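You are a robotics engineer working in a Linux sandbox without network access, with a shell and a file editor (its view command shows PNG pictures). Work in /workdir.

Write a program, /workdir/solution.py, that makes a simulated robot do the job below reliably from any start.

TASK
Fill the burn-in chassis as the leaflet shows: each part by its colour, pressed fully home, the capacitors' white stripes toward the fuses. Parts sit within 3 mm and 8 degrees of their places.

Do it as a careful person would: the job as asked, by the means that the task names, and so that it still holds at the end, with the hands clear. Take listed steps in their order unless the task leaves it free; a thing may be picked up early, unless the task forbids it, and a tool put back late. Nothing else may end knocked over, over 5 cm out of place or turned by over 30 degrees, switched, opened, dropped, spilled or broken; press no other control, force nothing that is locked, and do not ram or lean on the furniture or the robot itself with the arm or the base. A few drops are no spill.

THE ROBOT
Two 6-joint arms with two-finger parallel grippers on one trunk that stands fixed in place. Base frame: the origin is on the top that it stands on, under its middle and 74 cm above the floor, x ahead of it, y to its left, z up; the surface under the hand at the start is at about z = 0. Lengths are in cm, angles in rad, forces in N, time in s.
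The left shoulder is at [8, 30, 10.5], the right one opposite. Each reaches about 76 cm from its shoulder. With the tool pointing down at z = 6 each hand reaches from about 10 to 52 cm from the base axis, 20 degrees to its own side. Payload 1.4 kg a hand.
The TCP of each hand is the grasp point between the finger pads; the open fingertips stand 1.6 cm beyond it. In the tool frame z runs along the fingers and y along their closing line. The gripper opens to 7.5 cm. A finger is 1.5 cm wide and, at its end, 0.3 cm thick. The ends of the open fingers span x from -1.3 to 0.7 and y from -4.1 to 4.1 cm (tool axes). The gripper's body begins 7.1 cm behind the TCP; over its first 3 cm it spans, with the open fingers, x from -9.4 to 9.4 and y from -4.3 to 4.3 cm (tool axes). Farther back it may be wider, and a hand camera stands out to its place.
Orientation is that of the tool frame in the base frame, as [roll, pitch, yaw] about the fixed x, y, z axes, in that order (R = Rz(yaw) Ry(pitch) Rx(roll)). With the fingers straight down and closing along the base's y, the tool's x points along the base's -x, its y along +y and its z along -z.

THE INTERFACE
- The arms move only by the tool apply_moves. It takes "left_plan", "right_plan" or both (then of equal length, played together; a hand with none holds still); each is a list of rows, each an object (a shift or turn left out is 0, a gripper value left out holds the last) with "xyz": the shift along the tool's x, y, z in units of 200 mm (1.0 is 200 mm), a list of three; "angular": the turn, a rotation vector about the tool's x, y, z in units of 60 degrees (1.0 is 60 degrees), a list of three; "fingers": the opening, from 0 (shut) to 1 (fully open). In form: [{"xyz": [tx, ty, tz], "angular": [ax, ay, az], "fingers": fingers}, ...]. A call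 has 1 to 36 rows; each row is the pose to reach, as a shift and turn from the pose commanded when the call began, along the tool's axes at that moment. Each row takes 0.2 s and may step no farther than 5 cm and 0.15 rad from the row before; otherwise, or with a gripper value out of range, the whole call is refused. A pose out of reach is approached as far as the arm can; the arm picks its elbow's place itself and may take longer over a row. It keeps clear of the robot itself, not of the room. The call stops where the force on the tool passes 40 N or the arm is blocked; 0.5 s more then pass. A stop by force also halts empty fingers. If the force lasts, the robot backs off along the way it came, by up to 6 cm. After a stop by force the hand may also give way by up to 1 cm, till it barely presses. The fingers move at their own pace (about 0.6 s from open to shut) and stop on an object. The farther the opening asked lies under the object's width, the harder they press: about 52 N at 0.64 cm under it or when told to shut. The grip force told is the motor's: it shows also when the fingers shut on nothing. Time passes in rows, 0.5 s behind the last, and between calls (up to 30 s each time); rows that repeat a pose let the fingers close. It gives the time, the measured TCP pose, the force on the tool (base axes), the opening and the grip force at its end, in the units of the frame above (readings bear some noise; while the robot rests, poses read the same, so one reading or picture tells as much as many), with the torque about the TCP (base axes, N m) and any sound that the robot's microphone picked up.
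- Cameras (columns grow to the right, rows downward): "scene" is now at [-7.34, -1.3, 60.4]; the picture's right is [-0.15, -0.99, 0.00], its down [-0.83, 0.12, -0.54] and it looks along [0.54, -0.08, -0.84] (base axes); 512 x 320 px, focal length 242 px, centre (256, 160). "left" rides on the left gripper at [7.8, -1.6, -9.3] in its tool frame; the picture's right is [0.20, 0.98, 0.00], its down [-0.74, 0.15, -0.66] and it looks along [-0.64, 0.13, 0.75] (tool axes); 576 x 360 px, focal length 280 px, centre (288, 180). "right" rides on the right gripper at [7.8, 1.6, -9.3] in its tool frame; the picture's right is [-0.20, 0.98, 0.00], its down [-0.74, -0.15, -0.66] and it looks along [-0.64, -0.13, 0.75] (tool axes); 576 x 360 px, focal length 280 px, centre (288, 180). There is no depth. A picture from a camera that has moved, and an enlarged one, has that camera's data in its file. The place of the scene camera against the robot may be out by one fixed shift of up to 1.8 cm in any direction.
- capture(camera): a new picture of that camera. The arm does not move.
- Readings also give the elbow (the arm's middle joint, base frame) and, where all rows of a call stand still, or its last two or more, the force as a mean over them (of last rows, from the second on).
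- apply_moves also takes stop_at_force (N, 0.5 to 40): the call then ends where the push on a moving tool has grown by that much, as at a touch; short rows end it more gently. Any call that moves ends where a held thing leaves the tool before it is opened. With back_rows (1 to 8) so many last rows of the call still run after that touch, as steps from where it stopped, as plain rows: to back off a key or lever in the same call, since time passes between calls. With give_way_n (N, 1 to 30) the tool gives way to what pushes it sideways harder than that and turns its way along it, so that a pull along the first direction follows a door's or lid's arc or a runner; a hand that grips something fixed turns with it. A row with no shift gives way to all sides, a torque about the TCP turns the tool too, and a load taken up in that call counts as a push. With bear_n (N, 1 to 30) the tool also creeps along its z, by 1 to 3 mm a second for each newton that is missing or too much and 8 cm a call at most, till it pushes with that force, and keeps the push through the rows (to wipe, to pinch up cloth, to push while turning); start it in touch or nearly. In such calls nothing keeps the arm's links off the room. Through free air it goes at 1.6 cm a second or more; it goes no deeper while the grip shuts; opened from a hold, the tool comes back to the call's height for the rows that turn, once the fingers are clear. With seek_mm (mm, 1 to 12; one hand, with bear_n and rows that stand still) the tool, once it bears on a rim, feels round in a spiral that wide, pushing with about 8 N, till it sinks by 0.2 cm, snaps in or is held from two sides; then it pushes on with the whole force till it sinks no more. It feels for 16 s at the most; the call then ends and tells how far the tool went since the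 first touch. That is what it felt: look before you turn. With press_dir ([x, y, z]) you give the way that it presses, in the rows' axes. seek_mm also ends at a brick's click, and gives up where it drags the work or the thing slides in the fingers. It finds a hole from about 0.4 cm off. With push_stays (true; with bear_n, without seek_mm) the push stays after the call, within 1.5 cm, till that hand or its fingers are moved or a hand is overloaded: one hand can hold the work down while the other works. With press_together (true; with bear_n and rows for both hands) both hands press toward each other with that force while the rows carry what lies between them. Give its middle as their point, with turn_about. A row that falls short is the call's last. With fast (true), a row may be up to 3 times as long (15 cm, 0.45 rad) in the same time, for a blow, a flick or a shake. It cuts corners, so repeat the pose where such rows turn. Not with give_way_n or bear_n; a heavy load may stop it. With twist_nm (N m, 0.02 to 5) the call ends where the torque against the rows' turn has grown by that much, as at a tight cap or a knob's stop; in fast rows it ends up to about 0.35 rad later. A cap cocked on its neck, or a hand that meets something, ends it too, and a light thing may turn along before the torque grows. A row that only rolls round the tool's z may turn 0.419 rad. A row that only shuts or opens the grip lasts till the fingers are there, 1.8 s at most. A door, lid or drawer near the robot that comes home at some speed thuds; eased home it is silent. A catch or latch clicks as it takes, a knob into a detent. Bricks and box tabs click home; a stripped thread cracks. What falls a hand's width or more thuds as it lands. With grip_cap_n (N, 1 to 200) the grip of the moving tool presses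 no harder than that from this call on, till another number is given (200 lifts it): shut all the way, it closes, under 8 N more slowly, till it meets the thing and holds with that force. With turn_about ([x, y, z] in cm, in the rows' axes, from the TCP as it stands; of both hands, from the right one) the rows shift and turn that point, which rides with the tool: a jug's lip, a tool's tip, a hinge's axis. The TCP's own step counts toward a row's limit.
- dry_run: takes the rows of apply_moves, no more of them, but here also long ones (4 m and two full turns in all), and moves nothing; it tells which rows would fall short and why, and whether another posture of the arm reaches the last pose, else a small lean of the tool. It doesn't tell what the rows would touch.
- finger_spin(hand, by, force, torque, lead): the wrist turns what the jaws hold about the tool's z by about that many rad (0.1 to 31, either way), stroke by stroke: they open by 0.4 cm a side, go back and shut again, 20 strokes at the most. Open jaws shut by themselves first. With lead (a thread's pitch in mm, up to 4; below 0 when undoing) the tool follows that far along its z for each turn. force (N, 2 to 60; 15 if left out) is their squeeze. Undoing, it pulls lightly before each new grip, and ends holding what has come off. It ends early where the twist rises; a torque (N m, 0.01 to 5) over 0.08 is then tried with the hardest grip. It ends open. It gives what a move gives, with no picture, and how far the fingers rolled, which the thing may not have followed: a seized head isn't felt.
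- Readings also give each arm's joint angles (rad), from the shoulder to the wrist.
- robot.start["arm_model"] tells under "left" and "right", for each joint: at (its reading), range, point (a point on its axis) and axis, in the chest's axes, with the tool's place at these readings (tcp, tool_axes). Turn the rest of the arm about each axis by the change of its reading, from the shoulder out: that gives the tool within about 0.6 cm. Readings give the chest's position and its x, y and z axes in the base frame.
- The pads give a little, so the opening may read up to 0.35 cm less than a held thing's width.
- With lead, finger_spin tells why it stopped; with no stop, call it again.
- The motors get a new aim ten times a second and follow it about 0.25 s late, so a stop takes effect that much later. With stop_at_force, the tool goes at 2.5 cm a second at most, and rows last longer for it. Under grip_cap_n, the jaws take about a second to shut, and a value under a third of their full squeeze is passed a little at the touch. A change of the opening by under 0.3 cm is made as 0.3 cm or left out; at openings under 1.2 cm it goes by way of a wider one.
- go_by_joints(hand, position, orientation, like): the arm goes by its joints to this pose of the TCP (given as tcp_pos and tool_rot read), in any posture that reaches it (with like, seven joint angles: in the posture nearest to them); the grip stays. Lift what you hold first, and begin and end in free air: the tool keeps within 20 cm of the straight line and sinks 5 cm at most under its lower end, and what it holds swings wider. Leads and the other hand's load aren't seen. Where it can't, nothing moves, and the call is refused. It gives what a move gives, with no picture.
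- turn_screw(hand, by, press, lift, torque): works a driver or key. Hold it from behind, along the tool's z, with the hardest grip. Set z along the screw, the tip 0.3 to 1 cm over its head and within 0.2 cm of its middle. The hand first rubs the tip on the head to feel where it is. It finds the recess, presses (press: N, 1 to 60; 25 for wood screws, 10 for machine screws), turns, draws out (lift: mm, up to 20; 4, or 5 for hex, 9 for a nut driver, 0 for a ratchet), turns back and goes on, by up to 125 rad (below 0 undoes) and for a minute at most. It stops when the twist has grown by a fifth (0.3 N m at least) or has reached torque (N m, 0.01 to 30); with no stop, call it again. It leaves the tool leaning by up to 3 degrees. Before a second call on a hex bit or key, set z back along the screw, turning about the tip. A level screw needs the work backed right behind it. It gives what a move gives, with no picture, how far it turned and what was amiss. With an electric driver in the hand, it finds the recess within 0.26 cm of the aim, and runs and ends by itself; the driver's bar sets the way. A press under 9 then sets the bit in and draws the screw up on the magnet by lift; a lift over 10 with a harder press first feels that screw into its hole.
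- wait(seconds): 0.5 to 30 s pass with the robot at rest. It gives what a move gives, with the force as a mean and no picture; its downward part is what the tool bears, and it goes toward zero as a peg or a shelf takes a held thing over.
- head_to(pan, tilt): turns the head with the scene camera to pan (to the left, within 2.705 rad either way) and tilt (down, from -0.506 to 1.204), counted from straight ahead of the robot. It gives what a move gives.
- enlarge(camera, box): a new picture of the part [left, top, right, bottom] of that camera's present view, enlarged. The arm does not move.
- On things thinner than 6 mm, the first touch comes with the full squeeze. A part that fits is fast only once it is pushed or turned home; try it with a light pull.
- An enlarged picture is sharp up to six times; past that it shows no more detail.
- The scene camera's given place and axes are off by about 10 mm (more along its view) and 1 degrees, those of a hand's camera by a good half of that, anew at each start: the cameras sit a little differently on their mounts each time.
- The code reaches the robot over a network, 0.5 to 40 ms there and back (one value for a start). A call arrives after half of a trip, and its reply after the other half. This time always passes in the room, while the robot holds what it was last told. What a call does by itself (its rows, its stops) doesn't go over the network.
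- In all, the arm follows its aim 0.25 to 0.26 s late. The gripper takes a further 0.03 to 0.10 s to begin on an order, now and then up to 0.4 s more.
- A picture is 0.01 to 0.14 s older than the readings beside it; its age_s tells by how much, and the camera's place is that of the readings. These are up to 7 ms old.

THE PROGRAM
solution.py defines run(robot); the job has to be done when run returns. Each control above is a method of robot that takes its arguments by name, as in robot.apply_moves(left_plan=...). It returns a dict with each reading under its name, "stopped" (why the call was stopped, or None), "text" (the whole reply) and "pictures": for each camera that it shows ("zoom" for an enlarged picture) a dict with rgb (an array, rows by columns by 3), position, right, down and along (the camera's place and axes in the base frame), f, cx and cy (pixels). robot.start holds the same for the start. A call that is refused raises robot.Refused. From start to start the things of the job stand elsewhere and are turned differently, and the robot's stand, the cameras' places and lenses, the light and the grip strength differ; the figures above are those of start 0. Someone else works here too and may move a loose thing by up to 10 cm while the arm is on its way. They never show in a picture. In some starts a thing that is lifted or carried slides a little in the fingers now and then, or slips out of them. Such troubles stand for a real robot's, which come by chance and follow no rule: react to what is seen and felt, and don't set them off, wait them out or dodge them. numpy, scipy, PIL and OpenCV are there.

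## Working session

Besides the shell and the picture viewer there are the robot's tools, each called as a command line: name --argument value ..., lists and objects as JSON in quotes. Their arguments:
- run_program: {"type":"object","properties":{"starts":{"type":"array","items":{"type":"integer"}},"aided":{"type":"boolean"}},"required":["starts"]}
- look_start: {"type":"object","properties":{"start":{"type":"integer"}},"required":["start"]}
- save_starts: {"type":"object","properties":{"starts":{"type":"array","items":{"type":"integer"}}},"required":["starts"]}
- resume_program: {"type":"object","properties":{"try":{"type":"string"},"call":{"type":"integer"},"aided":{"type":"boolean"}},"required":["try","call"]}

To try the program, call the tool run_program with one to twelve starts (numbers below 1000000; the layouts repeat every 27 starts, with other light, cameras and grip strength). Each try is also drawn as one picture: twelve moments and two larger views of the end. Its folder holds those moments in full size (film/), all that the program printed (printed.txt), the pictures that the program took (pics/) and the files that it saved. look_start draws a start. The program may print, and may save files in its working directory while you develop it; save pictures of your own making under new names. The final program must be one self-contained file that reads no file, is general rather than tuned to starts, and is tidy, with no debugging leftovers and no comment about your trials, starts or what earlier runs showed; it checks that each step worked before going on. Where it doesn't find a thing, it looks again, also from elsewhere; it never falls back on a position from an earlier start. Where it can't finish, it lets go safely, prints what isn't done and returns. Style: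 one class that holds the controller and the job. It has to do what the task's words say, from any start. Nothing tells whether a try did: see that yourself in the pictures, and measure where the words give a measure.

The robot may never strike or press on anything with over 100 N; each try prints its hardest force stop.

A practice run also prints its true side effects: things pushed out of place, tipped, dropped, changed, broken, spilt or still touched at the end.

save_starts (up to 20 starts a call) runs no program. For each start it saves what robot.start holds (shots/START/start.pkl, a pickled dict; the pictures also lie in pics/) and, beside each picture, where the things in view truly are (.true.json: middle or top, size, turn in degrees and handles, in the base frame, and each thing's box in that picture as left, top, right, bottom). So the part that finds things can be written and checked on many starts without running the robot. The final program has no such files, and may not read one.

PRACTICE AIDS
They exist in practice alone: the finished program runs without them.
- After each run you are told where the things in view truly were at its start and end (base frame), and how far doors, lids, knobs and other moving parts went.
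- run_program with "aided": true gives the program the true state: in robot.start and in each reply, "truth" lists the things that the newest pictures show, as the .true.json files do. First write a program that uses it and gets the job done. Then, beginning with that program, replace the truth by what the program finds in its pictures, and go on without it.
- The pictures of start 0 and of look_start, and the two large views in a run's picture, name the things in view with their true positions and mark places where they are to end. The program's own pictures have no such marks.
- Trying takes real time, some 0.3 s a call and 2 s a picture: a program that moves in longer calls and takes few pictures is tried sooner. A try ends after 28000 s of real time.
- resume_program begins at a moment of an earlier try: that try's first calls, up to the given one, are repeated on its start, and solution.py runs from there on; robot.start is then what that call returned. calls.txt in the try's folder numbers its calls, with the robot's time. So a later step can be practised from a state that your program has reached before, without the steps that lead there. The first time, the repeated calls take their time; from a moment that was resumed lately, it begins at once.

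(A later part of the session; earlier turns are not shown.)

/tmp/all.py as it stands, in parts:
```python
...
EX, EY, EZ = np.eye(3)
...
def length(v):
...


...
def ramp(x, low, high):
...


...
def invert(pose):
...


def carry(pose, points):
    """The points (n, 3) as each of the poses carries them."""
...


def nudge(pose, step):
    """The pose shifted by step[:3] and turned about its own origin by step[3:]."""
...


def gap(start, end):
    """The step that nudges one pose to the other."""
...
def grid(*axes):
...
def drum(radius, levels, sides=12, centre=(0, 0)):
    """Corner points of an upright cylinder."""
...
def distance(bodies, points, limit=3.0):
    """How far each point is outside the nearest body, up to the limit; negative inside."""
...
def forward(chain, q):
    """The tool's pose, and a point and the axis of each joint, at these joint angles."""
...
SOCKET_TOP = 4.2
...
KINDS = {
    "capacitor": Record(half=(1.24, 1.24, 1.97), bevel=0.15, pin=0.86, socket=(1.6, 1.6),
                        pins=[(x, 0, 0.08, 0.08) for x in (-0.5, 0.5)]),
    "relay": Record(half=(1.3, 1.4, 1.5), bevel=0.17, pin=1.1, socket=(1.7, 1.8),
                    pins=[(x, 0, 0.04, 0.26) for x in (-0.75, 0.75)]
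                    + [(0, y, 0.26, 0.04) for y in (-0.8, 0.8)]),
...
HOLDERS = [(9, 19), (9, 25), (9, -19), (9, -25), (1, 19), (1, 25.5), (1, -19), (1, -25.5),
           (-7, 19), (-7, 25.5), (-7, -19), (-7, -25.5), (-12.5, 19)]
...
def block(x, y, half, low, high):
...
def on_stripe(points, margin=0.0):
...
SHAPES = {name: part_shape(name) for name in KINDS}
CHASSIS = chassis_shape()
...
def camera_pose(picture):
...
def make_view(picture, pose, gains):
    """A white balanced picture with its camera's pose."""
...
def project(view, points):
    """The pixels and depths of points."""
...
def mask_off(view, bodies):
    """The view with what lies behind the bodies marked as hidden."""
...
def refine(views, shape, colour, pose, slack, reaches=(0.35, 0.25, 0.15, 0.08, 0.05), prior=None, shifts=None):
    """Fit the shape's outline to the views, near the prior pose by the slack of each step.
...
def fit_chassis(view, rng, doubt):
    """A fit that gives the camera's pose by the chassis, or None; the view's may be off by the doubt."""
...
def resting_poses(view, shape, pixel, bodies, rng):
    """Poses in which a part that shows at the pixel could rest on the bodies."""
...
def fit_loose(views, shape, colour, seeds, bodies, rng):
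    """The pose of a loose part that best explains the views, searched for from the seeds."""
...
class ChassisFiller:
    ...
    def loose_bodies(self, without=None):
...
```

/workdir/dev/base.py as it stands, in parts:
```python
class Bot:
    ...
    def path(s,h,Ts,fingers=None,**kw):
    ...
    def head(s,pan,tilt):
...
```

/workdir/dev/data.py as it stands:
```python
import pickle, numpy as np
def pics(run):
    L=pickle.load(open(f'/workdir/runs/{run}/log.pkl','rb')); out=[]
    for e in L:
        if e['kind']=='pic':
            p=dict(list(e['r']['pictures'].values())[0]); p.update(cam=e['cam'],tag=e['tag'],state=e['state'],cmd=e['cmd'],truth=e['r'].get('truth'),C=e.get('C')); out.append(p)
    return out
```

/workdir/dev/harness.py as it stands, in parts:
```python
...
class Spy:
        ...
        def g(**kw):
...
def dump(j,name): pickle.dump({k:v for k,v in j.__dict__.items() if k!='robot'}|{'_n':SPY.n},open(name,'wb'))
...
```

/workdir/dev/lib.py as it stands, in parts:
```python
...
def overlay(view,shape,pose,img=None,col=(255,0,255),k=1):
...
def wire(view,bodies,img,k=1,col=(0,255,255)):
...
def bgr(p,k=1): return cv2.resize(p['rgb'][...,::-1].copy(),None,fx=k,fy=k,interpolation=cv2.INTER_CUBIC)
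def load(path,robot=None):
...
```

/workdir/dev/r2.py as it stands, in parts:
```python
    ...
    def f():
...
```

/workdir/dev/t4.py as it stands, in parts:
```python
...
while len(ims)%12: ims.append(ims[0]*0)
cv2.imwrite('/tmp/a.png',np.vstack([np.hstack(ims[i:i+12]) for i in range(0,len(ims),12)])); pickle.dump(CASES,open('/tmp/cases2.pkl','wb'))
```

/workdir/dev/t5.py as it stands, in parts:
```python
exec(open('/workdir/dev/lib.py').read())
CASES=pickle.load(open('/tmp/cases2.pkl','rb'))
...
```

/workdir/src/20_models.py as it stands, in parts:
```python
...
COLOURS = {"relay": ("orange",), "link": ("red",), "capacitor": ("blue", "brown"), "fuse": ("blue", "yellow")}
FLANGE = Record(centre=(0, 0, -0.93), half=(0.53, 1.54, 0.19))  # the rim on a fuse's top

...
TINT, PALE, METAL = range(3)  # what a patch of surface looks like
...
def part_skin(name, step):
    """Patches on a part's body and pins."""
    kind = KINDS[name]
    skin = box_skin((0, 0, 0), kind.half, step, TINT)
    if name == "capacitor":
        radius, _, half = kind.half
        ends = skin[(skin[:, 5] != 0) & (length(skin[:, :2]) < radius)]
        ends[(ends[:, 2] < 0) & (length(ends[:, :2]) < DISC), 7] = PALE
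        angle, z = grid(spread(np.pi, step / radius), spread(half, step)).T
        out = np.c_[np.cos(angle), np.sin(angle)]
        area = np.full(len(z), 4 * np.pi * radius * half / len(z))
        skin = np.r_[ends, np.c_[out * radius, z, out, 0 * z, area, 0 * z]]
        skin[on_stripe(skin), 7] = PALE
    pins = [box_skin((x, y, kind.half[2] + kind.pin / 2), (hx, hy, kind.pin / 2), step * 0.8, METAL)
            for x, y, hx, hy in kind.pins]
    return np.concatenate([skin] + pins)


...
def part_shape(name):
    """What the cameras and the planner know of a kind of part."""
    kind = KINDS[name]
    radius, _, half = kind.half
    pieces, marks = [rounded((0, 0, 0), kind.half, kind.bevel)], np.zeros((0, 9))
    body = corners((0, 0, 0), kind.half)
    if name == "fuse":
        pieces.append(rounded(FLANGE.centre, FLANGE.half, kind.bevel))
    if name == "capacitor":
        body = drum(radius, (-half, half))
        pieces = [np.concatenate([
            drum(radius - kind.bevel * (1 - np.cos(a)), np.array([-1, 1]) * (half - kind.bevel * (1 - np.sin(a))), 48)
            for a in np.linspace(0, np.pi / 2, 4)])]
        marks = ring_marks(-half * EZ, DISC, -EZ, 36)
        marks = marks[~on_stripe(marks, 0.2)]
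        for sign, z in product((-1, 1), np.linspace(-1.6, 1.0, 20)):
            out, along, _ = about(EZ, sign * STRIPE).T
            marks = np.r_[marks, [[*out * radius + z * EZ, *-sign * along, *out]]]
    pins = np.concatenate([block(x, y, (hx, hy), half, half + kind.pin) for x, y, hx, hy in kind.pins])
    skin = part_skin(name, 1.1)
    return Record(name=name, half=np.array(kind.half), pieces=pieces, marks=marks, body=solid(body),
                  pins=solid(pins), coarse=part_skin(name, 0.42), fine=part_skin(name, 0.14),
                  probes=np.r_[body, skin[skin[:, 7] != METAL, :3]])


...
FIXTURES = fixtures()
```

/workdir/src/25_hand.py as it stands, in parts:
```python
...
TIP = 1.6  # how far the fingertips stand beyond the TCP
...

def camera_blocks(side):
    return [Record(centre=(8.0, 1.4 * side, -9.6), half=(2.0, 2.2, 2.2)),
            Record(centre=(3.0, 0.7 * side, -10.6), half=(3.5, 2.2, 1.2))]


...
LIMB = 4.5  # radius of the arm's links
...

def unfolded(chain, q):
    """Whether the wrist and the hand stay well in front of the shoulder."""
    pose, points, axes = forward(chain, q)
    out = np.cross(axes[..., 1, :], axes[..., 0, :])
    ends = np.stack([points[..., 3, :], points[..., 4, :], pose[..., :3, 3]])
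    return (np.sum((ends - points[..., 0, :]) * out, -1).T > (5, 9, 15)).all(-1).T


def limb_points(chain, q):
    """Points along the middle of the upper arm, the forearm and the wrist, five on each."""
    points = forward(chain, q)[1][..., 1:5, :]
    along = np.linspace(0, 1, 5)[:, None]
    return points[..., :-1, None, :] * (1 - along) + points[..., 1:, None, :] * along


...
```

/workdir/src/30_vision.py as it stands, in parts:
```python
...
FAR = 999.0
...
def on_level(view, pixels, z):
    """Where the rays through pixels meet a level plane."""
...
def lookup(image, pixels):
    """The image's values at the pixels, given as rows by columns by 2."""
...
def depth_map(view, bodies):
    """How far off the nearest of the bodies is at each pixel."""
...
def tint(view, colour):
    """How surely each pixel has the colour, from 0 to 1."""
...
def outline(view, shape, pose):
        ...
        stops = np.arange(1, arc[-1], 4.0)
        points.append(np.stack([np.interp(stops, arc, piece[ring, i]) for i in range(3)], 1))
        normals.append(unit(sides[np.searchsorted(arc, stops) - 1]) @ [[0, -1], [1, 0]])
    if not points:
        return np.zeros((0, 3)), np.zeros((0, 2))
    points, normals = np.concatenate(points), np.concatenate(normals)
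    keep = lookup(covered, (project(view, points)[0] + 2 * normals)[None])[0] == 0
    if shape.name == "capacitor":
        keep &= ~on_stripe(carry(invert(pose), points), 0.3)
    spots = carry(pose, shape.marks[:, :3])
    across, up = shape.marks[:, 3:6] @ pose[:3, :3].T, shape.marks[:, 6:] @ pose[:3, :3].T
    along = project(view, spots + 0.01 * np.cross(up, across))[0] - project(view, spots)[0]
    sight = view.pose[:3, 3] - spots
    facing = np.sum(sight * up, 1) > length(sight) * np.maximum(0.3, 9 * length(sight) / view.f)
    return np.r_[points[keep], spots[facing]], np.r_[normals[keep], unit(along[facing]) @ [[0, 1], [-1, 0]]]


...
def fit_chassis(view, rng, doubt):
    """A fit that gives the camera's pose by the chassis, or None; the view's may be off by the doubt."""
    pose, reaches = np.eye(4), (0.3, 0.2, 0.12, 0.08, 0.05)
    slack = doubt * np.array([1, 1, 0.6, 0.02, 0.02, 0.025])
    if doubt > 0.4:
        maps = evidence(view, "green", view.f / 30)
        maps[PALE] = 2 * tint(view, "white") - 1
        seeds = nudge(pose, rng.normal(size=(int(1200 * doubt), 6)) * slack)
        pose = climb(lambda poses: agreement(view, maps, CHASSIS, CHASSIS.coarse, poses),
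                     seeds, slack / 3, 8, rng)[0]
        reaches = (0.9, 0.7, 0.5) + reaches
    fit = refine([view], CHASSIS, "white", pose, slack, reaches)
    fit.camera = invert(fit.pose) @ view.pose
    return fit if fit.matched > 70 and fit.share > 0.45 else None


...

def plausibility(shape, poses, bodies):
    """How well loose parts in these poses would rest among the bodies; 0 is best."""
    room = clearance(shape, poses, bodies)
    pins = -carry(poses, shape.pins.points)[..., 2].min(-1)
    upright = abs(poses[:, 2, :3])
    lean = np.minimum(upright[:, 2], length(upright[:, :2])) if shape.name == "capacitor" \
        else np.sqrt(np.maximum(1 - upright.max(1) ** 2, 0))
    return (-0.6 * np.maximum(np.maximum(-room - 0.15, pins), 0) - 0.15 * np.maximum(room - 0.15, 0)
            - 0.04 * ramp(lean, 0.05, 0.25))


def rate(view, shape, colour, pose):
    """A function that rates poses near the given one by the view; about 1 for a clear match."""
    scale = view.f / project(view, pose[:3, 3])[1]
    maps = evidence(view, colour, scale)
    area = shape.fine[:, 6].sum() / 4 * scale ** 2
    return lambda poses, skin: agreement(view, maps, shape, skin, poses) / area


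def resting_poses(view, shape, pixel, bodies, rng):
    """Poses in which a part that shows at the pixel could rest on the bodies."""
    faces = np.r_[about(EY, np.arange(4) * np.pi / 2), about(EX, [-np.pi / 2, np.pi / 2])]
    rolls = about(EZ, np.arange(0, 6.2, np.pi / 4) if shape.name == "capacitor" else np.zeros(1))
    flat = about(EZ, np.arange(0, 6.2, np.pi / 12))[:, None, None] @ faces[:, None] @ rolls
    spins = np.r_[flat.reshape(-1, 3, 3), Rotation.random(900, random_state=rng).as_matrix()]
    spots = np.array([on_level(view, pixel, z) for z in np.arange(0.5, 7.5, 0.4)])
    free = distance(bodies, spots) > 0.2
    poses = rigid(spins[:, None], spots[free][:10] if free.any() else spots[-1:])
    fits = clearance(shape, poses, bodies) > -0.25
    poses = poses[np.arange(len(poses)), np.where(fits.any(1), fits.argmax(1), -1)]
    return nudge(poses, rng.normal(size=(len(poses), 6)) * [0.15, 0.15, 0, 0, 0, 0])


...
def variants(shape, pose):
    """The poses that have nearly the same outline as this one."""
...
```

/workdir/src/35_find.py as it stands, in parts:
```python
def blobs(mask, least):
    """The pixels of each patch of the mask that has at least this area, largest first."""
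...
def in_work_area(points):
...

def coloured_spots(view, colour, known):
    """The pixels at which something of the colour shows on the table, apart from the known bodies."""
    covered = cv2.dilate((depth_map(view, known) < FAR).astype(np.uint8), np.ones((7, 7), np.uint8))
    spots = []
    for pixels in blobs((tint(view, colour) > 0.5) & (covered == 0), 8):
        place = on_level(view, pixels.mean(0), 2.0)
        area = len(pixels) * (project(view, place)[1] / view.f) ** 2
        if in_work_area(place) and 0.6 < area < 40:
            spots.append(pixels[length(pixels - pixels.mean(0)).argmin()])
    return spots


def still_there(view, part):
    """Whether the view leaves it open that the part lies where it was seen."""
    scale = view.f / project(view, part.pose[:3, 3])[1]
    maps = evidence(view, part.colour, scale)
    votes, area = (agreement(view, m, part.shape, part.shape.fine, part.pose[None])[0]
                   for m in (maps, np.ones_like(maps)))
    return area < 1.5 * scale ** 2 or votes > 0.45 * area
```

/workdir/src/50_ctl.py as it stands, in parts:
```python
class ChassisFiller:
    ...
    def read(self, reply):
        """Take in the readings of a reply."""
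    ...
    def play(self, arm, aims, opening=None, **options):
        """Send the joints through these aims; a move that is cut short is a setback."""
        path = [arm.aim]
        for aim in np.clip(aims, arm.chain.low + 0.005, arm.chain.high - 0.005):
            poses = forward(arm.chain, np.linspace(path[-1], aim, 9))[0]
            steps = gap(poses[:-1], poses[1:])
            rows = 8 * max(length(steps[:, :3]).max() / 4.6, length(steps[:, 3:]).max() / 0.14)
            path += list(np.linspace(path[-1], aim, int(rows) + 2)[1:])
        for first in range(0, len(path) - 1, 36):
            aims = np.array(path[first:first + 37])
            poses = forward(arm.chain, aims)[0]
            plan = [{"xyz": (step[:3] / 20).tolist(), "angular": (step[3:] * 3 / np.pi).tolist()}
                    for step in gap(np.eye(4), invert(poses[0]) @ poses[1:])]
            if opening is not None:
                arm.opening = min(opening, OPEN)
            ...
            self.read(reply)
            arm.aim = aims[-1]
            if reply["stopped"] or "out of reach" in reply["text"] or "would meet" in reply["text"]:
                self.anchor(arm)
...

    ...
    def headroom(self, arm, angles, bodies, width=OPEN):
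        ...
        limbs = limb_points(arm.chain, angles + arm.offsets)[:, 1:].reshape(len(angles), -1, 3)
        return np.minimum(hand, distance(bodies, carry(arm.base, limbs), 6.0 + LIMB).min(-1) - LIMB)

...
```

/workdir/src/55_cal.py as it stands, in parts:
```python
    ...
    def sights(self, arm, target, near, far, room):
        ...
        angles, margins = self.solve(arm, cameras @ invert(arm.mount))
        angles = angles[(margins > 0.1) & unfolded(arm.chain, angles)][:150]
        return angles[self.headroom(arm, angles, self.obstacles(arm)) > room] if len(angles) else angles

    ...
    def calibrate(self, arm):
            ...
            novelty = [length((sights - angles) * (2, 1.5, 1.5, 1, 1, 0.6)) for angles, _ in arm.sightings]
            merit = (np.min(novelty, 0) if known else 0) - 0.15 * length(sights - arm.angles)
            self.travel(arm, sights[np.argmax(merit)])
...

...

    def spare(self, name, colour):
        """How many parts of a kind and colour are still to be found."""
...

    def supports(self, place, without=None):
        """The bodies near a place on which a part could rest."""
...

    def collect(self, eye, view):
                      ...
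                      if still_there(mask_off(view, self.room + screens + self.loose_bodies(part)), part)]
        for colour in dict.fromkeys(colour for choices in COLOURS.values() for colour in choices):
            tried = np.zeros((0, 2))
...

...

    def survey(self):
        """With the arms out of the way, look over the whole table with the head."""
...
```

```bash
cd /workdir && python3 - <<'E'
p='/workdir/src/25_hand.py'; s=open(p).read()
a=s.index('def unfolded'); b=s.index('def limb_points')
s=s[:a]+'''def own_room(chain, q):
    """How far the gripper stays from the foot and the upper arm of its own arm."""
    pose, points, _ = forward(chain, q)
    hand = carry(pose, OUTPOSTS)
    foot, shoulder, elbow = (points[..., None, i, :] for i in range(3))
    room = []
    for start, end in ((foot - 6 * EZ, foot + 4 * EZ), (shoulder, elbow)):
        along = np.sum((hand - start) * (end - start), -1) / length(end - start) ** 2
        room.append(length(hand - start - along.clip(0, 1)[..., None] * (end - start)).min(-1))
    return np.minimum(*room) - 6.5


'''+s[b:]
s=s.replace('''

def camera_blocks''','''# The points at which a gripper stands out farthest.
OUTPOSTS = np.r_[grid((-9.6, 0.8), (-4.4, 4.4), (-5.5, -10)), grid([10], (-3.6, 3.6), (-7.4, -11.8)),
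                 grid((-7.6, -1.2), (-3.2, 3.2), [-21]), grid([0], (-3, 3), [TIP])]


def camera_blocks''',1)
open(p,'w').write(s)
p='/workdir/src/50_ctl.py'; s=open(p).read()
s=s.replace('''        for first in range(0, len(path) - 1, 36):
            aims = np.array(path[first:first + 37])
            poses = forward(arm.chain, aims)[0]
            plan = [{"xyz": (step[:3] / 20).tolist(), "angular": (step[3:] * 3 / np.pi).tolist()}
                    for step in gap(np.eye(4), invert(poses[0]) @ poses[1:])]
''','''        while len(path) > 1:
            poses = forward(arm.chain, np.array(path[:37]))[0]
            steps = gap(np.eye(4), invert(poses[0]) @ poses[1:])
            steps = steps[np.maximum.accumulate(length(steps[:, 3:])) < 2.9]  # under half a turn a call
            plan = [{"xyz": (step[:3] / 20).tolist(), "angular": (step[3:] * 3 / np.pi).tolist()} for step in steps]
''').replace('''            arm.aim = aims[-1]
''','''            path = path[len(plan):]
            arm.aim = path[0]
''')
s=s.replace('''        return np.minimum(hand, distance(bodies, carry(arm.base, limbs), 6.0 + LIMB).min(-1) - LIMB)''','''        limbs = distance(bodies, carry(arm.base, limbs), 6.0 + LIMB).min(-1) - LIMB
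        return np.min([hand, limbs, own_room(arm.chain, angles)], 0)''')
open(p,'w').write(s)
p='/workdir/src/55_cal.py'; s=open(p).read()
s=s.replace("angles[(margins > 0.1) & unfolded(arm.chain, angles)][:150]","angles[margins > 0.1][:150]").replace("- 0.15 * length(sights - arm.angles)","- 0.3 * length(sights - arm.angles)")
open(p,'w').write(s)
E
cat > dev/t6.py <<'E'
exec(open('/workdir/dev/lib.py').read())
ims=[]
for run in sys.argv[1:]:
    j=load(run+'/pre.pkl'); V=pickle.load(open(f'/workdir/runs/{run}/views.pkl','rb')); j.loose=[]
    for n,(t,p) in enumerate(zip(V['T'],V['zooms'])):
        name=[k for k in KINDS if k in t['name']][0]; col=t['name'].split()[0]; S=SHAPES[name]
        v=mask_off(make_view(p,j.head.pose,j.head.gains),j.room); near=j.supports(t['c']); t0=time.time()
        F=fit_loose([v],S,col,resting_poses(v,S,project(v,t['c']+j.rng.normal(size=3)*.2)[0],near,j.rng),near,j.rng); f=F[0]; X=f.pose
        alt=[g for g in F if g.pose[:3,2]@X[:3,2]<.7]
        print(len(ims),col[:3],name[:4],t['tilt'],(t['yaw']+270)%360-180,X[:3,3]+X[:3,2]*KINDS[name].pin/2-t['c'],f'tilt {np.degrees(np.arccos(-X[2,2])):3.0f} pin {np.degrees(np.arctan2(X[1,2],X[0,2])):4.0f} sc {f.score:.2f} sh {f.share:.2f} mg {f.score-alt[0].score if alt else 9:.2f} t {time.time()-t0:.1f}')
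        im=overlay(v,S,X); u,z=project(v,t['c']); r=3.6*v.f/z; M=np.array([[r/80,0,u[0]-r],[0,r/80,u[1]-r]]); im=cv2.warpAffine(im,M,(160,160),flags=cv2.WARP_INVERSE_MAP|cv2.INTER_AREA); cv2.putText(im,str(len(ims)),(2,12),0,.45,(0,255,255)); ims.append(im)
while len(ims)%7: ims.append(ims[0]*0)
cv2.imwrite('/tmp/a.png',np.vstack([np.hstack(ims[i:i+7]) for i in range(0,len(ims),7)]))
E
python3 dev/t6.py 022_start0 022_start13
```

```text
0 blu capa 90 -115.0 [-0.11 -0.11  0.26] tilt  91 pin -117 sc 0.37 sh 0.82 mg 9.00 t 0.2
1 bro capa 90 -135.0 [ 0.18  0.07 -0.04] tilt  92 pin   46 sc 0.66 sh 0.64 mg 0.06 t 0.2
2 bro capa 90 97.0 [ 0.15 -0.13 -0.01] tilt  92 pin  -86 sc 0.35 sh 0.48 mg 0.04 t 0.2
3 blu capa 90 -123.0 [ 0.18 -0.09 -0.06] tilt  89 pin -121 sc 1.00 sh 1.00 mg 0.09 t 0.2
4 ora rela 0 0.0 [ 0.03 -0.01  0.03] tilt   2 pin -174 sc 1.00 sh 1.00 mg 0.04 t 0.2
5 ora rela 90 1.0 [0.16 0.03 0.03] tilt  92 pin    0 sc 0.99 sh 1.00 mg 0.12 t 0.1
6 ora rela 0 0.0 [-0.01  0.05  0.09] tilt   2 pin  179 sc 1.08 sh 0.98 mg 0.07 t 0.1
7 red link 109 163.0 [-0.36  0.32  0.62] tilt 111 pin  161 sc 0.57 sh 0.86 mg 0.01 t 0.1
8 red link 0 0.0 [ 0.09  0.01 -0.01] tilt   1 pin  126 sc 0.84 sh 0.98 mg 0.07 t 0.1
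9 yel fuse 0 0.0 [-0.07  0.11  0.28] tilt   1 pin  150 sc 1.06 sh 0.97 mg 0.08 t 0.1
10 blu fuse 47 -89.0 [ 0.26 -0.86  0.6 ] tilt 132 pin  -92 sc 0.96 sh 0.84 mg 0.02 t 0.1
11 yel fuse 87 -33.0 [ 0.16  0.04 -0.13] tilt  87 pin  -33 sc 1.63 sh 1.00 mg 0.61 t 0.1
12 blu fuse 87 -118.0 [0.03 0.   0.14] tilt  84 pin -118 sc 1.39 sh 0.82 mg 0.13 t 0.1
13 blu capa 90 -166.0 [0.53 0.16 0.11] tilt  92 pin  107 sc 1.05 sh 1.00 mg 0.07 t 0.1
14 bro capa 90 -119.0 [0.5  0.33 0.01] tilt  90 pin   60 sc 0.73 sh 0.83 mg 0.05 t 0.1
15 bro capa 90 -163.0 [0.11 0.07 0.21] tilt  92 pin -166 sc 0.58 sh 0.84 mg 0.02 t 0.2
16 blu capa 90 -137.0 [-0.01  0.03  0.07] tilt  89 pin -137 sc 0.20 sh 0.69 mg 0.06 t 0.2
17 ora rela 90 -13.0 [ 0.45  0.06 -0.04] tilt  91 pin  -14 sc 0.98 sh 1.00 mg 0.06 t 0.1
18 ora rela 90 58.0 [ 0.22  0.09 -0.  ] tilt  90 pin   58 sc 1.11 sh 1.00 mg 0.11 t 0.1
19 ora rela 0 0.0 [-0.06  0.01 -0.11] tilt   1 pin   92 sc 0.98 sh 1.00 mg 0.02 t 0.2
20 red link 90 102.0 [-0.98  0.83  1.19] tilt  59 pin   77 sc 0.77 sh 0.63 mg 0.14 t 0.1
21 red link 0 0.0 [-0.27  0.21 -0.  ] tilt   1 pin   -5 sc 0.81 sh 1.00 mg 0.08 t 0.1
22 yel fuse 0 0.0 [-0.35  0.2   0.17] tilt   3 pin  118 sc 1.10 sh 0.98 mg 0.11 t 0.1
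23 blu fuse 0 0.0 [-0.16 -0.03 -0.04] tilt   0 pin  145 sc 0.98 sh 0.96 mg 0.13 t 0.1
24 yel fuse 87 -53.0 [-0.56 -0.39  0.6 ] tilt  92 pin  -55 sc 1.48 sh 0.85 mg 0.65 t 0.1
25 blu fuse 87 -150.0 [-0.51 -0.14  0.25] tilt  70 pin -149 sc 1.48 sh 0.70 mg 0.68 t 0.1
```

View /tmp/a.png

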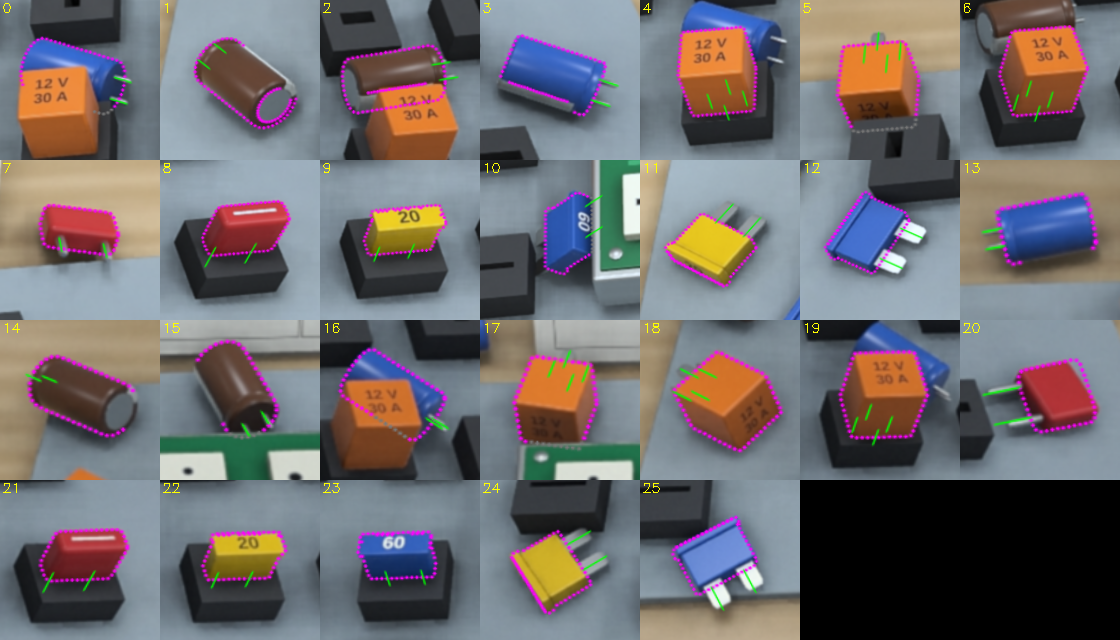

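```bash
cd /workdir && python3 - <<'E'
p='/workdir/src/30_vision.py'; s=open(p).read()
a=s.index('def plausibility'); b=s.index('def rate(')
s=s[:a]+'''def plausibility(shape, poses, bodies):
    """How well loose parts in these poses would rest among the bodies; 0 is best."""
    points = carry(poses, np.r_[shape.probes, shape.tips])
    room = distance(bodies, points, 1.5)
    sunk = np.maximum(-room[:, :len(shape.probes)].min(1) - 0.15, -points[..., 2].min(1) - 0.15)
    spans = (points - poses[:, None, :3, 3]) @ drum(1, [0], 8).T - 4 * np.maximum(room - 0.15, 0)[..., None]
    toppling = -spans.max(1).min(1)
    upright = abs(poses[:, 2, :3])
    lean = np.sqrt(np.maximum(1 - upright.max(1) ** 2, 0))
    if shape.name == "capacitor":
        lean = np.minimum(upright[:, 2], length(upright[:, :2]))
    return -0.6 * np.maximum(sunk, 0) - 0.12 * toppling.clip(0, 3) - 0.04 * ramp(lean, 0.05, 0.25)


'''+s[b:]
s=s.replace("area = shape.fine[:, 6].sum() / 4 * scale ** 2","area = shape.area * scale ** 2")
s=s.replace("* [0.15, 0.15, 0, 0, 0, 0])","* [0.35, 0.35, 0, 0, 0, 0])")
open(p,'w').write(s)
p='/workdir/src/20_models.py'; s=open(p).read()
s=s.replace('''    return np.concatenate([skin] + pins)
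''','''    pins = np.concatenate(pins)
    pins[:, 6] *= np.clip(0.25 * skin[:, 6].sum() / pins[:, 6].sum(), 1, 5)  # thin pins count for more
    return np.r_[skin, pins]
''')
s=s.replace('''    skin = part_skin(name, 1.1)
''','''    skin = part_skin(name, 1.1)
    skin = skin[skin[:, 7] != METAL]
''').replace('''                  probes=np.r_[body, skin[skin[:, 7] != METAL, :3]])''','''                  probes=np.r_[body, skin[:, :3]], area=skin[:, 6].sum() / 4,
                  tips=np.array([(x, y, half + kind.pin) for x, y, _, _ in kind.pins]))''')
s=s.replace('''FLANGE = Record(''','''# The parts that a patch of each colour may belong to.
LOOKALIKES = {"blue": [("capacitor", "blue"), ("fuse", "blue")], "red": [("link", "red")],
              "orange": [("capacitor", "brown"), ("relay", "orange")], "yellow": [("fuse", "yellow")]}
FLANGE = Record(''')
open(p,'w').write(s)
p='/workdir/src/35_find.py'; s=open(p).read()
a=s.index('def coloured_spots'); b=s.index('def still_there')
s=s[:a]+'''def coloured_spots(view, known):
    """The places and colours of what shows in the work area besides the known bodies, nearest first."""
    covered = cv2.dilate((depth_map(view, known) < FAR).astype(np.uint8), np.ones((7, 7), np.uint8))
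    spots = []
    for colour in LOOKALIKES:
        mask = (tint(view, colour) > 0.5) & (covered == 0)
        inward = cv2.distanceTransform(mask.astype(np.uint8), cv2.DIST_L2, 3)
        for pixels in blobs(mask, 8):
            merit = lookup(inward, pixels[None, :30000])[0] - 0.2 * length(pixels[:30000] - pixels.mean(0))
            place = on_level(view, pixels[merit.argmax()], 2.0)
            area = len(pixels) * (project(view, place)[1] / view.f) ** 2
            if in_work_area(place) and 0.6 < area < 60:
                spots.append(Record(place=place, colour=colour))
    return sorted(spots, key=lambda spot: length(spot.place - view.pose[:3, 3]))


def recognise(views, place, colour, bodies, rng, guess=None):
    """The part that best explains a patch of the colour at this place in the first view, or None."""
    parts = []
    for name, shade in next(kinds for kinds in LOOKALIKES.values() if colour in dict(kinds).values()):
        shape = SHAPES[name]
        seeds = resting_poses(views[0], shape, project(views[0], place)[0], bodies, rng)
        if guess is not None:
            seeds = np.r_[nudge(variants(shape, guess)[:, None], rng.normal(size=(8, 6)) * (0.2, 0.2, 0.1, 0, 0, 0))
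                          .reshape(-1, 4, 4), seeds]
        fit = fit_loose(views, shape, shade, seeds, bodies, rng)[0]
        if fit.share > 0.3 and fit.ratings[0] * shape.area > 1.2:
            parts.append(Record(shape=shape, colour=shade, pose=fit.pose, merit=fit.score * shape.area))
    return max(parts, key=lambda part: part.merit, default=None)


'''+s[b:]
open(p,'w').write(s)
p='/workdir/src/55_cal.py'; s=open(p).read()
a=s.index('    def spare('); b=s.index('    def supports')
s=s[:a]+s[b:]
a=s.index('        for colour in dict.fromkeys'); b=s.index('    def survey')
s=s[:a]+'''        tried = np.zeros((0, 3))
        while len(tried) < 20:
            spots = coloured_spots(view, self.room[len(FIXTURES):] + screens + self.loose_bodies())
            spot = next((spot for spot in spots if (length(tried - spot.place) > 1).all()), None)
            if spot is None:
                break
            tried = np.r_[tried, [spot.place]]
            close = self.look(eye, spot.place, 6 if eye is self.head else 2.2)
            close = mask_off(close, self.room + screens + self.loose_bodies())
            part = recognise([close], spot.place, spot.colour, self.supports(spot.place), self.rng)
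            if part:
                part.view, part.misses = close, 0
                self.loose.append(part)

'''+s[b:]
open(p,'w').write(s)
E
cat > dev/t6.py <<'E'
exec(open('/workdir/dev/lib.py').read())
ims=[]
for run in sys.argv[1:]:
    j=load(run+'/pre.pkl'); V=pickle.load(open(f'/workdir/runs/{run}/views.pkl','rb')); j.loose=[]; it=iter(V['tiles']); t0=time.time(); calls=[]
    def look(eye,target,zoom):
        if zoom==2: return make_view(next(it),j.head.pose,j.head.gains)
        vs=[make_view(p,j.head.pose,j.head.gains) for p in V['zooms']]; d=[length(project(v,target)[0]-v.size/2) for v in vs]; calls.append(round(min(d))); return vs[np.argmin(d)]
    j.look=look; j.park=lambda a:None; j.survey(); print(run,len(j.loose),calls,'t %.1f'%(time.time()-t0)); pickle.dump(j.loose,open(f'/tmp/loose_{run}.pkl','wb'))
    for t in V['T']:
        p=min(j.loose,key=lambda p:length(p.pose[:3,3]-t['c'])); X=p.pose; S=p.shape; v=p.view; e=X[:3,3]+X[:3,2]*KINDS[S.name].pin/2-t['c']; tilt=np.degrees(np.arccos(-X[2,2]))
        okk=S.name in t['name'] and p.colour in t['name']
        if not okk or length(e)>.4 or abs(tilt-t['tilt'])>8 or p.merit<4: print(len(ims),okk,p.colour[:3],S.name[:4],t['tilt'],(t['yaw']+270)%360-180,e,f'tilt {tilt:3.0f} pin {np.degrees(np.arctan2(X[1,2],X[0,2])):4.0f} m {p.merit:.1f}')
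        im=overlay(v,S,X); u,z=project(v,t['c']); r=3.6*v.f/z; M=np.array([[r/60,0,u[0]-r],[0,r/60,u[1]-r]]); im=cv2.warpAffine(im,M,(120,120),flags=cv2.WARP_INVERSE_MAP|cv2.INTER_AREA); cv2.putText(im,str(len(ims)),(2,12),0,.45,(0,255,255)); ims.append(im)
while len(ims)%9: ims.append(ims[0]*0)
cv2.imwrite('/tmp/a.png',np.vstack([np.hstack(ims[i:i+9]) for i in range(0,len(ims),9)]))
E
python3 dev/t6.py 022_start0 022_start13
```

```text
022_start0 13 [4, 17, 8, 10, 4, 5, 29, 16, 14, 19, 4, 11, 7, 44, 7, 10] t 5.8
0 True blu capa 90 -115.0 [-0.16  0.17  0.7 ] tilt 114 pin -138 m 4.6
2 True bro capa 90 97.0 [-1.21  0.51  1.6 ] tilt 140 pin -171 m 4.7
10 True blu fuse 47 -89.0 [ 0.33  0.09 -0.36] tilt  46 pin   88 m 6.0
022_start13 14 [11, 11, 14, 2, 10, 3, 41, 10, 5, 5, 12, 8, 13, 6, 12, 2, 5, 11, 27, 5, 14] t 7.3
13 True blu capa 90 -166.0 [0.61 0.18 0.07] tilt  92 pin  107 m 13.9
14 True bro capa 90 -119.0 [0.58 0.32 0.01] tilt  90 pin   62 m 7.6
16 False blu fuse 90 -137.0 [-1.19  0.15  0.26] tilt  55 pin  145 m 2.1
17 True ora rela 90 -13.0 [ 0.5   0.07 -0.09] tilt  90 pin  -13 m 12.6
21 True red link 0 0.0 [-0.48  0.42  0.3 ] tilt   4 pin   56 m 6.7
22 True yel fuse 0 0.0 [-0.45  0.25  0.31] tilt   2 pin  127 m 7.1
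23 True blu fuse 0 0.0 [-0.35 -0.12  0.22] tilt   2 pin  -89 m 6.3
25 True blu fuse 87 -150.0 [-0.36 -0.1   0.  ] tilt  76 pin -149 m 11.2
```

```bash
cd /workdir && cat > /tmp/x.py <<'E'
exec(open('/workdir/dev/lib.py').read())
import json
ims=[]
for run in('022_start13','022_start0'):
    j=load(run+'/pre.pkl'); V=pickle.load(open(f'/workdir/runs/{run}/views.pkl','rb'))
    print(j.head.pose[:3,3], gap(j.stand@camera_pose(V['tiles'][0]),j.head.pose)*[1,1,1,57,57,57])
    v=make_view(V['tiles'][0],j.head.pose,j.head.gains)
    for k in range(3):
        f=fit_chassis(v,j.rng,.3); print(f.matched,f.share,gap(np.eye(4),f.pose)*[1,1,1,57,57,57],np.sqrt(np.diag(np.linalg.inv(f.information)))*[1,1,1,57,57,57]); v.pose=f.camera
    v=make_view(V['tiles'][0],j.head.pose,j.head.gains)
    ims.append(wire(v,FIXTURES[1:3]+FIXTURES[16:],bgr(V['tiles'][0],2),2)[120:520])
cv2.imwrite('/tmp/a.png',np.vstack(ims))
E
python3 /tmp/x.py
```

```text
[-47.53   4.45  60.19] [-1.6   0.76 -0.97 -0.72 -1.5   0.  ]
228 0.9620253164556962 [-0.03 -0.01  0.03 -0.02 -0.12  0.01] [0.11 0.03 0.12 0.27 0.29 0.22]
230 0.9704641350210971 [-0.01  0.    0.01 -0.01 -0.08  0.  ] [0.11 0.03 0.12 0.27 0.29 0.22]
230 0.9704641350210971 [ 0.    0.    0.01  0.   -0.07 -0.01] [0.11 0.03 0.12 0.27 0.29 0.22]
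[-43.39   5.59  61.05] [ 0.1  -0.46  0.16  0.43  0.09 -0.  ]
213 0.7370242214532872 [ 0.   -0.01  0.01 -0.04  0.01 -0.  ] [0.09 0.03 0.11 0.25 0.28 0.18]
213 0.7370242214532872 [-0.   -0.    0.   -0.02  0.01 -0.01] [0.09 0.03 0.11 0.25 0.28 0.18]
214 0.740484429065744 [-0.   -0.    0.   -0.01  0.   -0.01] [0.09 0.03 0.11 0.25 0.28 0.18]
```

View /tmp/a.png

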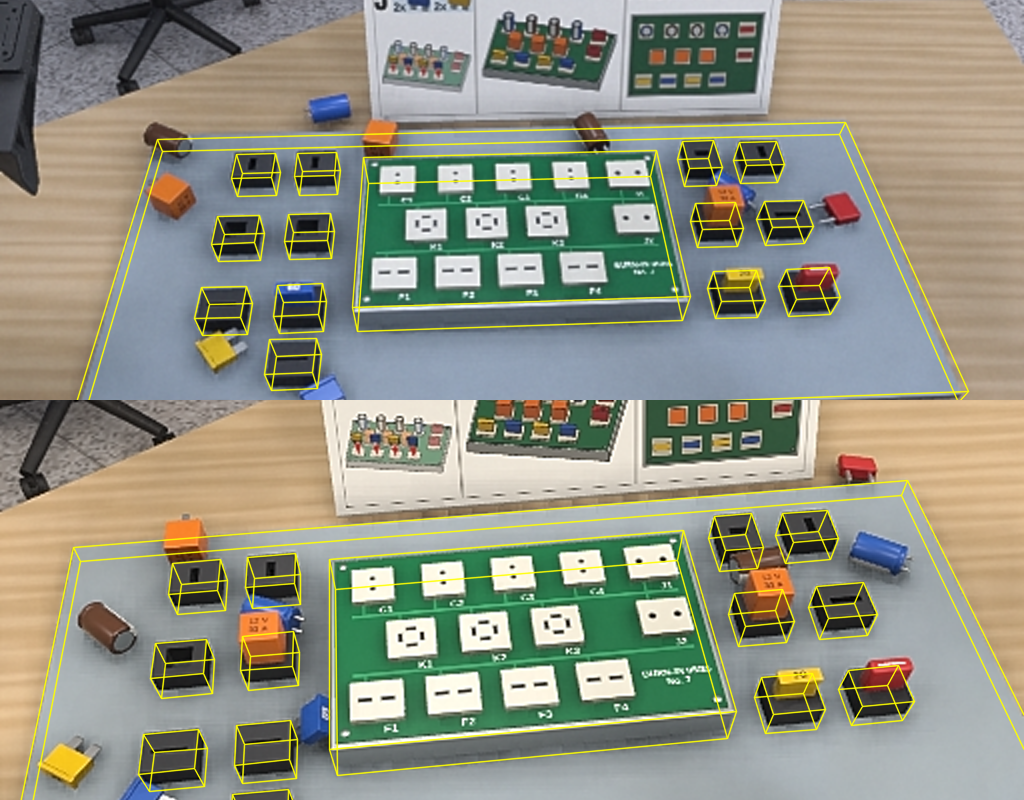

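```bash
cd /workdir && cat > /tmp/x.py <<'E'
exec(open('/workdir/dev/lib.py').read())
import json
_t=tint
def tint(view,colour): return ramp(view.hsv[...,2],.45,.3)*ramp(view.hsv[...,1],.35,.2) if colour=='black' else _t(view,colour)
H=Record(name='h',pieces=[block(x,y,(1.9,1.6) if (x,y)==(9,-19) else (1.6,1.9),.8,2.6) for x,y in HOLDERS],marks=np.zeros((0,9)))
D=[1,1,1,57,57,57]
for run in('022_start13','022_start0'):
    j=load(run+'/pre.pkl'); V=pickle.load(open(f'/workdir/runs/{run}/views.pkl','rb'))
    v=make_view(V['tiles'][0],j.head.pose,j.head.gains)
    f=refine([v],H,'black',np.eye(4),[1,1,1,.05,.05,.05],(.5,.4,.3,.3,.2,.2,.15,.1)); print(f.matched,f.share,gap(np.eye(4),f.pose)*D,np.sqrt(np.diag(np.linalg.inv(f.information)))*D)
    for p in sorted(glob.glob(f'runs/{run}/pics/*.json'))[:6]:
        m=json.load(open(p)); 
        if 'true' in p: continue
        im=cv2.imread(p[:-5]+'.png')[...,::-1]; pic=dict(rgb=im,f=m['f'],cx=m['cx'],cy=m['cy']) if 'f' in m else print(m)
        if pic and 700<pic['f']<1000 and abs(pic['cy']-160)<60:
            w=make_view(pic,j.head.pose,j.head.gains)
            for k in range(4):
                f=refine([w],CHASSIS,'white',np.eye(4),[1,1,1,.1,.1,.1]); w.pose=invert(f.pose)@w.pose; print('  ',p[-20:],f.matched,gap(np.eye(4),f.pose)*D,np.sqrt(np.average(f.misses**2,weights=f.weights)))
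E
python3 /tmp/x.py
```

```text
240 0.8823529411764706 [ 0.09  0.01 -0.06  0.23 -1.89  0.11] [0.06 0.03 0.07 0.23 0.32 0.17]
   3/pics/010_zoom.json 325 [-0.02  0.    0.01  0.01  0.09  0.01] 0.9002204345450643
   3/pics/010_zoom.json 325 [-0.  0.  0.  0.  0. -0.] 0.9007308782478018
   3/pics/010_zoom.json 325 [-0. -0.  0. -0.  0.  0.] 0.9006052494653947
   3/pics/010_zoom.json 325 [ 0.  0. -0.  0. -0.  0.] 0.9006511681291066
289 0.8704819277108434 [ 0.1   0.    0.03  0.03 -0.12  0.02] [0.05 0.03 0.06 0.18 0.24 0.12]
   0/pics/010_zoom.json 571 [-0.   -0.    0.   -0.01  0.04 -0.  ] 0.43864311404066586
   0/pics/010_zoom.json 569 [-0.  0.  0.  0.  0. -0.] 0.43481735145805595
   0/pics/010_zoom.json 571 [ 0.  0.  0.  0. -0.  0.] 0.43800461106434424
   0/pics/010_zoom.json 571 [ 0. -0. -0. -0. -0. -0.] 0.43778623079956075
```

```bash
cd /workdir && cat > /tmp/x.py <<'E'
exec(open('/workdir/dev/lib.py').read())
import json
ims=[]
for run in('022_start13','022_start0'):
    j=load(run+'/pre.pkl'); p=f'runs/{run}/pics/010_zoom'; m=json.load(open(p+'.json')); pic=dict(rgb=cv2.imread(p+'.png')[...,::-1],f=m['f'],cx=m['cx'],cy=m['cy'])
    w=make_view(pic,j.head.pose,j.head.gains); a=overlay(w,CHASSIS,np.eye(4),k=3)[240:640,300:900]; t=cv2.resize(tint(w,'white'),None,fx=3,fy=3)[240:640,300:900]
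    ims.append(np.hstack([a,(np.dstack([t]*3)*255).astype(np.uint8)]))
cv2.imwrite('/tmp/a.png',np.vstack(ims))
E
python3 /tmp/x.py
```

```text
(no output)
```

View /tmp/a.png

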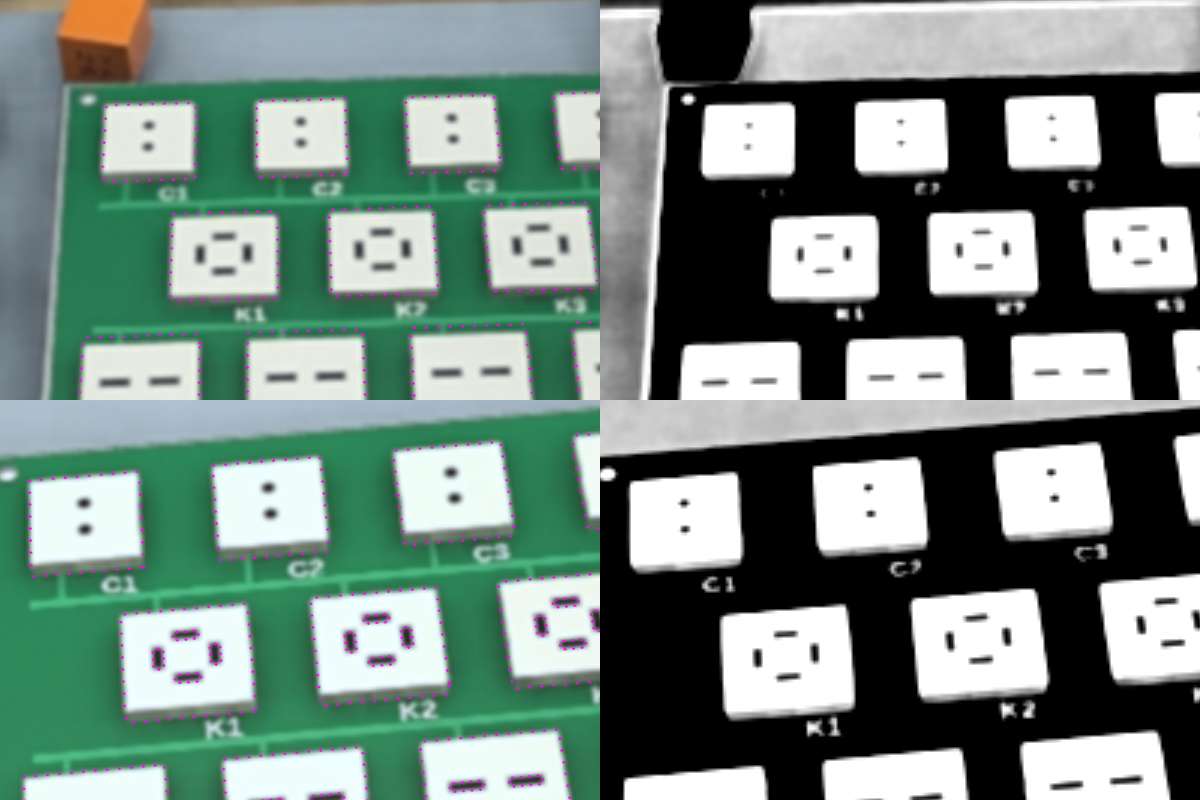

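```bash
cd /workdir && python3 - <<'E'
p='/workdir/src/30_vision.py'; s=open(p).read()
s=s.replace('''        keep &= ~on_stripe(carry(invert(pose), points), 0.3)
''','''        keep &= ~on_stripe(carry(invert(pose), points), 0.3)
    if shape.name == "chassis":
        keep &= carry(invert(pose), points)[:, 2] > SOCKET_TOP - 0.02  # the shaded sides have no clear edge
''').replace("fit.matched > 70 and","fit.matched > 50 and")
open(p,'w').write(s)
E
cat > /tmp/x.py <<'E'
exec(open('/workdir/dev/lib.py').read())
import json
_t=tint
def tint(view,colour): return ramp(view.hsv[...,2],.45,.3)*ramp(view.hsv[...,1],.35,.2) if colour=='black' else _t(view,colour)
H=Record(name='h',pieces=[block(x,y,(1.9,1.6) if (x,y)==(9,-19) else (1.6,1.9),.8,2.6) for x,y in HOLDERS],marks=np.zeros((0,9)))
D=[1,1,1,57,57,57]
def pic(p): m=json.load(open(p+'.json')); return dict(m,rgb=cv2.imread(p+'.png')[...,::-1])
for s in (0,1,5,7,9,13,19,24):
    run=f'022_start{s}'; j=load(run+'/pre.pkl'); F=sorted(p[:-5] for p in glob.glob(f'runs/{run}/pics/*.json') if 'true' not in p)
    z=[f for f in F if 'zoom' in f][0]; full=F[F.index(z)-1]
    w=make_view(pic(z),j.head.pose,1.); f=fit_chassis(w,j.rng,1.)
    v=make_view(pic(full),f.camera,j.head.gains); g=refine([v],H,'black',np.eye(4),[1,1,1,.05,.05,.05],(.5,.4,.3,.3,.2,.2,.15,.1))
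    print(s,f.matched,'%.2f %.2f'%(f.share,np.sqrt(np.average(f.misses**2,weights=f.weights))),gap(np.eye(4),f.pose)*D,'holders',g.matched,gap(np.eye(4),g.pose)*D)
    d=pickle.load(open(f'runs/{run}/pre.pkl','rb')); d['head'].pose=f.camera; pickle.dump(d,open(f'runs/{run}/pre.pkl','wb'))
E
python3 /tmp/x.py; python3 dev/t6.py 022_start13
```

```text
0 405 0.93 0.24 [ 0.02  0.   -0.05  0.03 -0.03  0.  ] holders 143 [ 0.1  -0.03  0.06  0.12 -0.08  0.12]
1 212 1.00 0.06 [-0.07  0.03 -0.02  0.18 -2.04  0.19] holders 122 [0.08 0.01 0.09 0.22 0.08 0.09]
5 226 0.87 0.11 [-0.04  0.03 -0.05  0.23 -2.01  0.21] holders 120 [ 0.19  0.02 -0.06 -0.12 -0.08 -0.04]
7 297 0.82 0.16 [ 0.04  0.02 -0.12  0.13 -2.07  0.11] holders 131 [ 0.15  0.01 -0.05 -0.06  0.25  0.  ]
9 382 0.87 0.27 [-0.03  0.02  0.02  0.04 -0.05  0.04] holders 140 [ 0.12 -0.02  0.03 -0.03 -0.15  0.02]
13 205 1.00 0.07 [-0.01  0.02 -0.09  0.19 -2.02  0.08] holders 118 [ 0.16 -0.01 -0.08  0.06  0.27  0.1 ]
19 312 0.86 0.19 [-0.03  0.02  0.02  0.04 -0.03  0.02] holders 143 [ 0.17 -0.   -0.03 -0.09 -0.02 -0.01]
24 193 1.00 0.10 [-0.1   0.04  0.03  0.22 -1.84  0.22] holders 116 [ 0.11 -0.    0.02  0.13 -0.02  0.09]
022_start13 13 [11, 11, 14, 2, 10, 3, 41, 8, 5, 5, 12, 8, 13, 6, 12, 2, 5, 11, 27, 5, 14] t 9.1
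3 True blu capa 90 -137.0 [0.58 0.67 0.18] tilt  91 pin   45 m 4.1
11 True yel fuse 87 -53.0 [-0.15 -0.19  0.5 ] tilt  93 pin  -56 m 11.4
12 True blu fuse 87 -150.0 [-0.09 -0.02  0.26] tilt  77 pin -150 m 11.5
```

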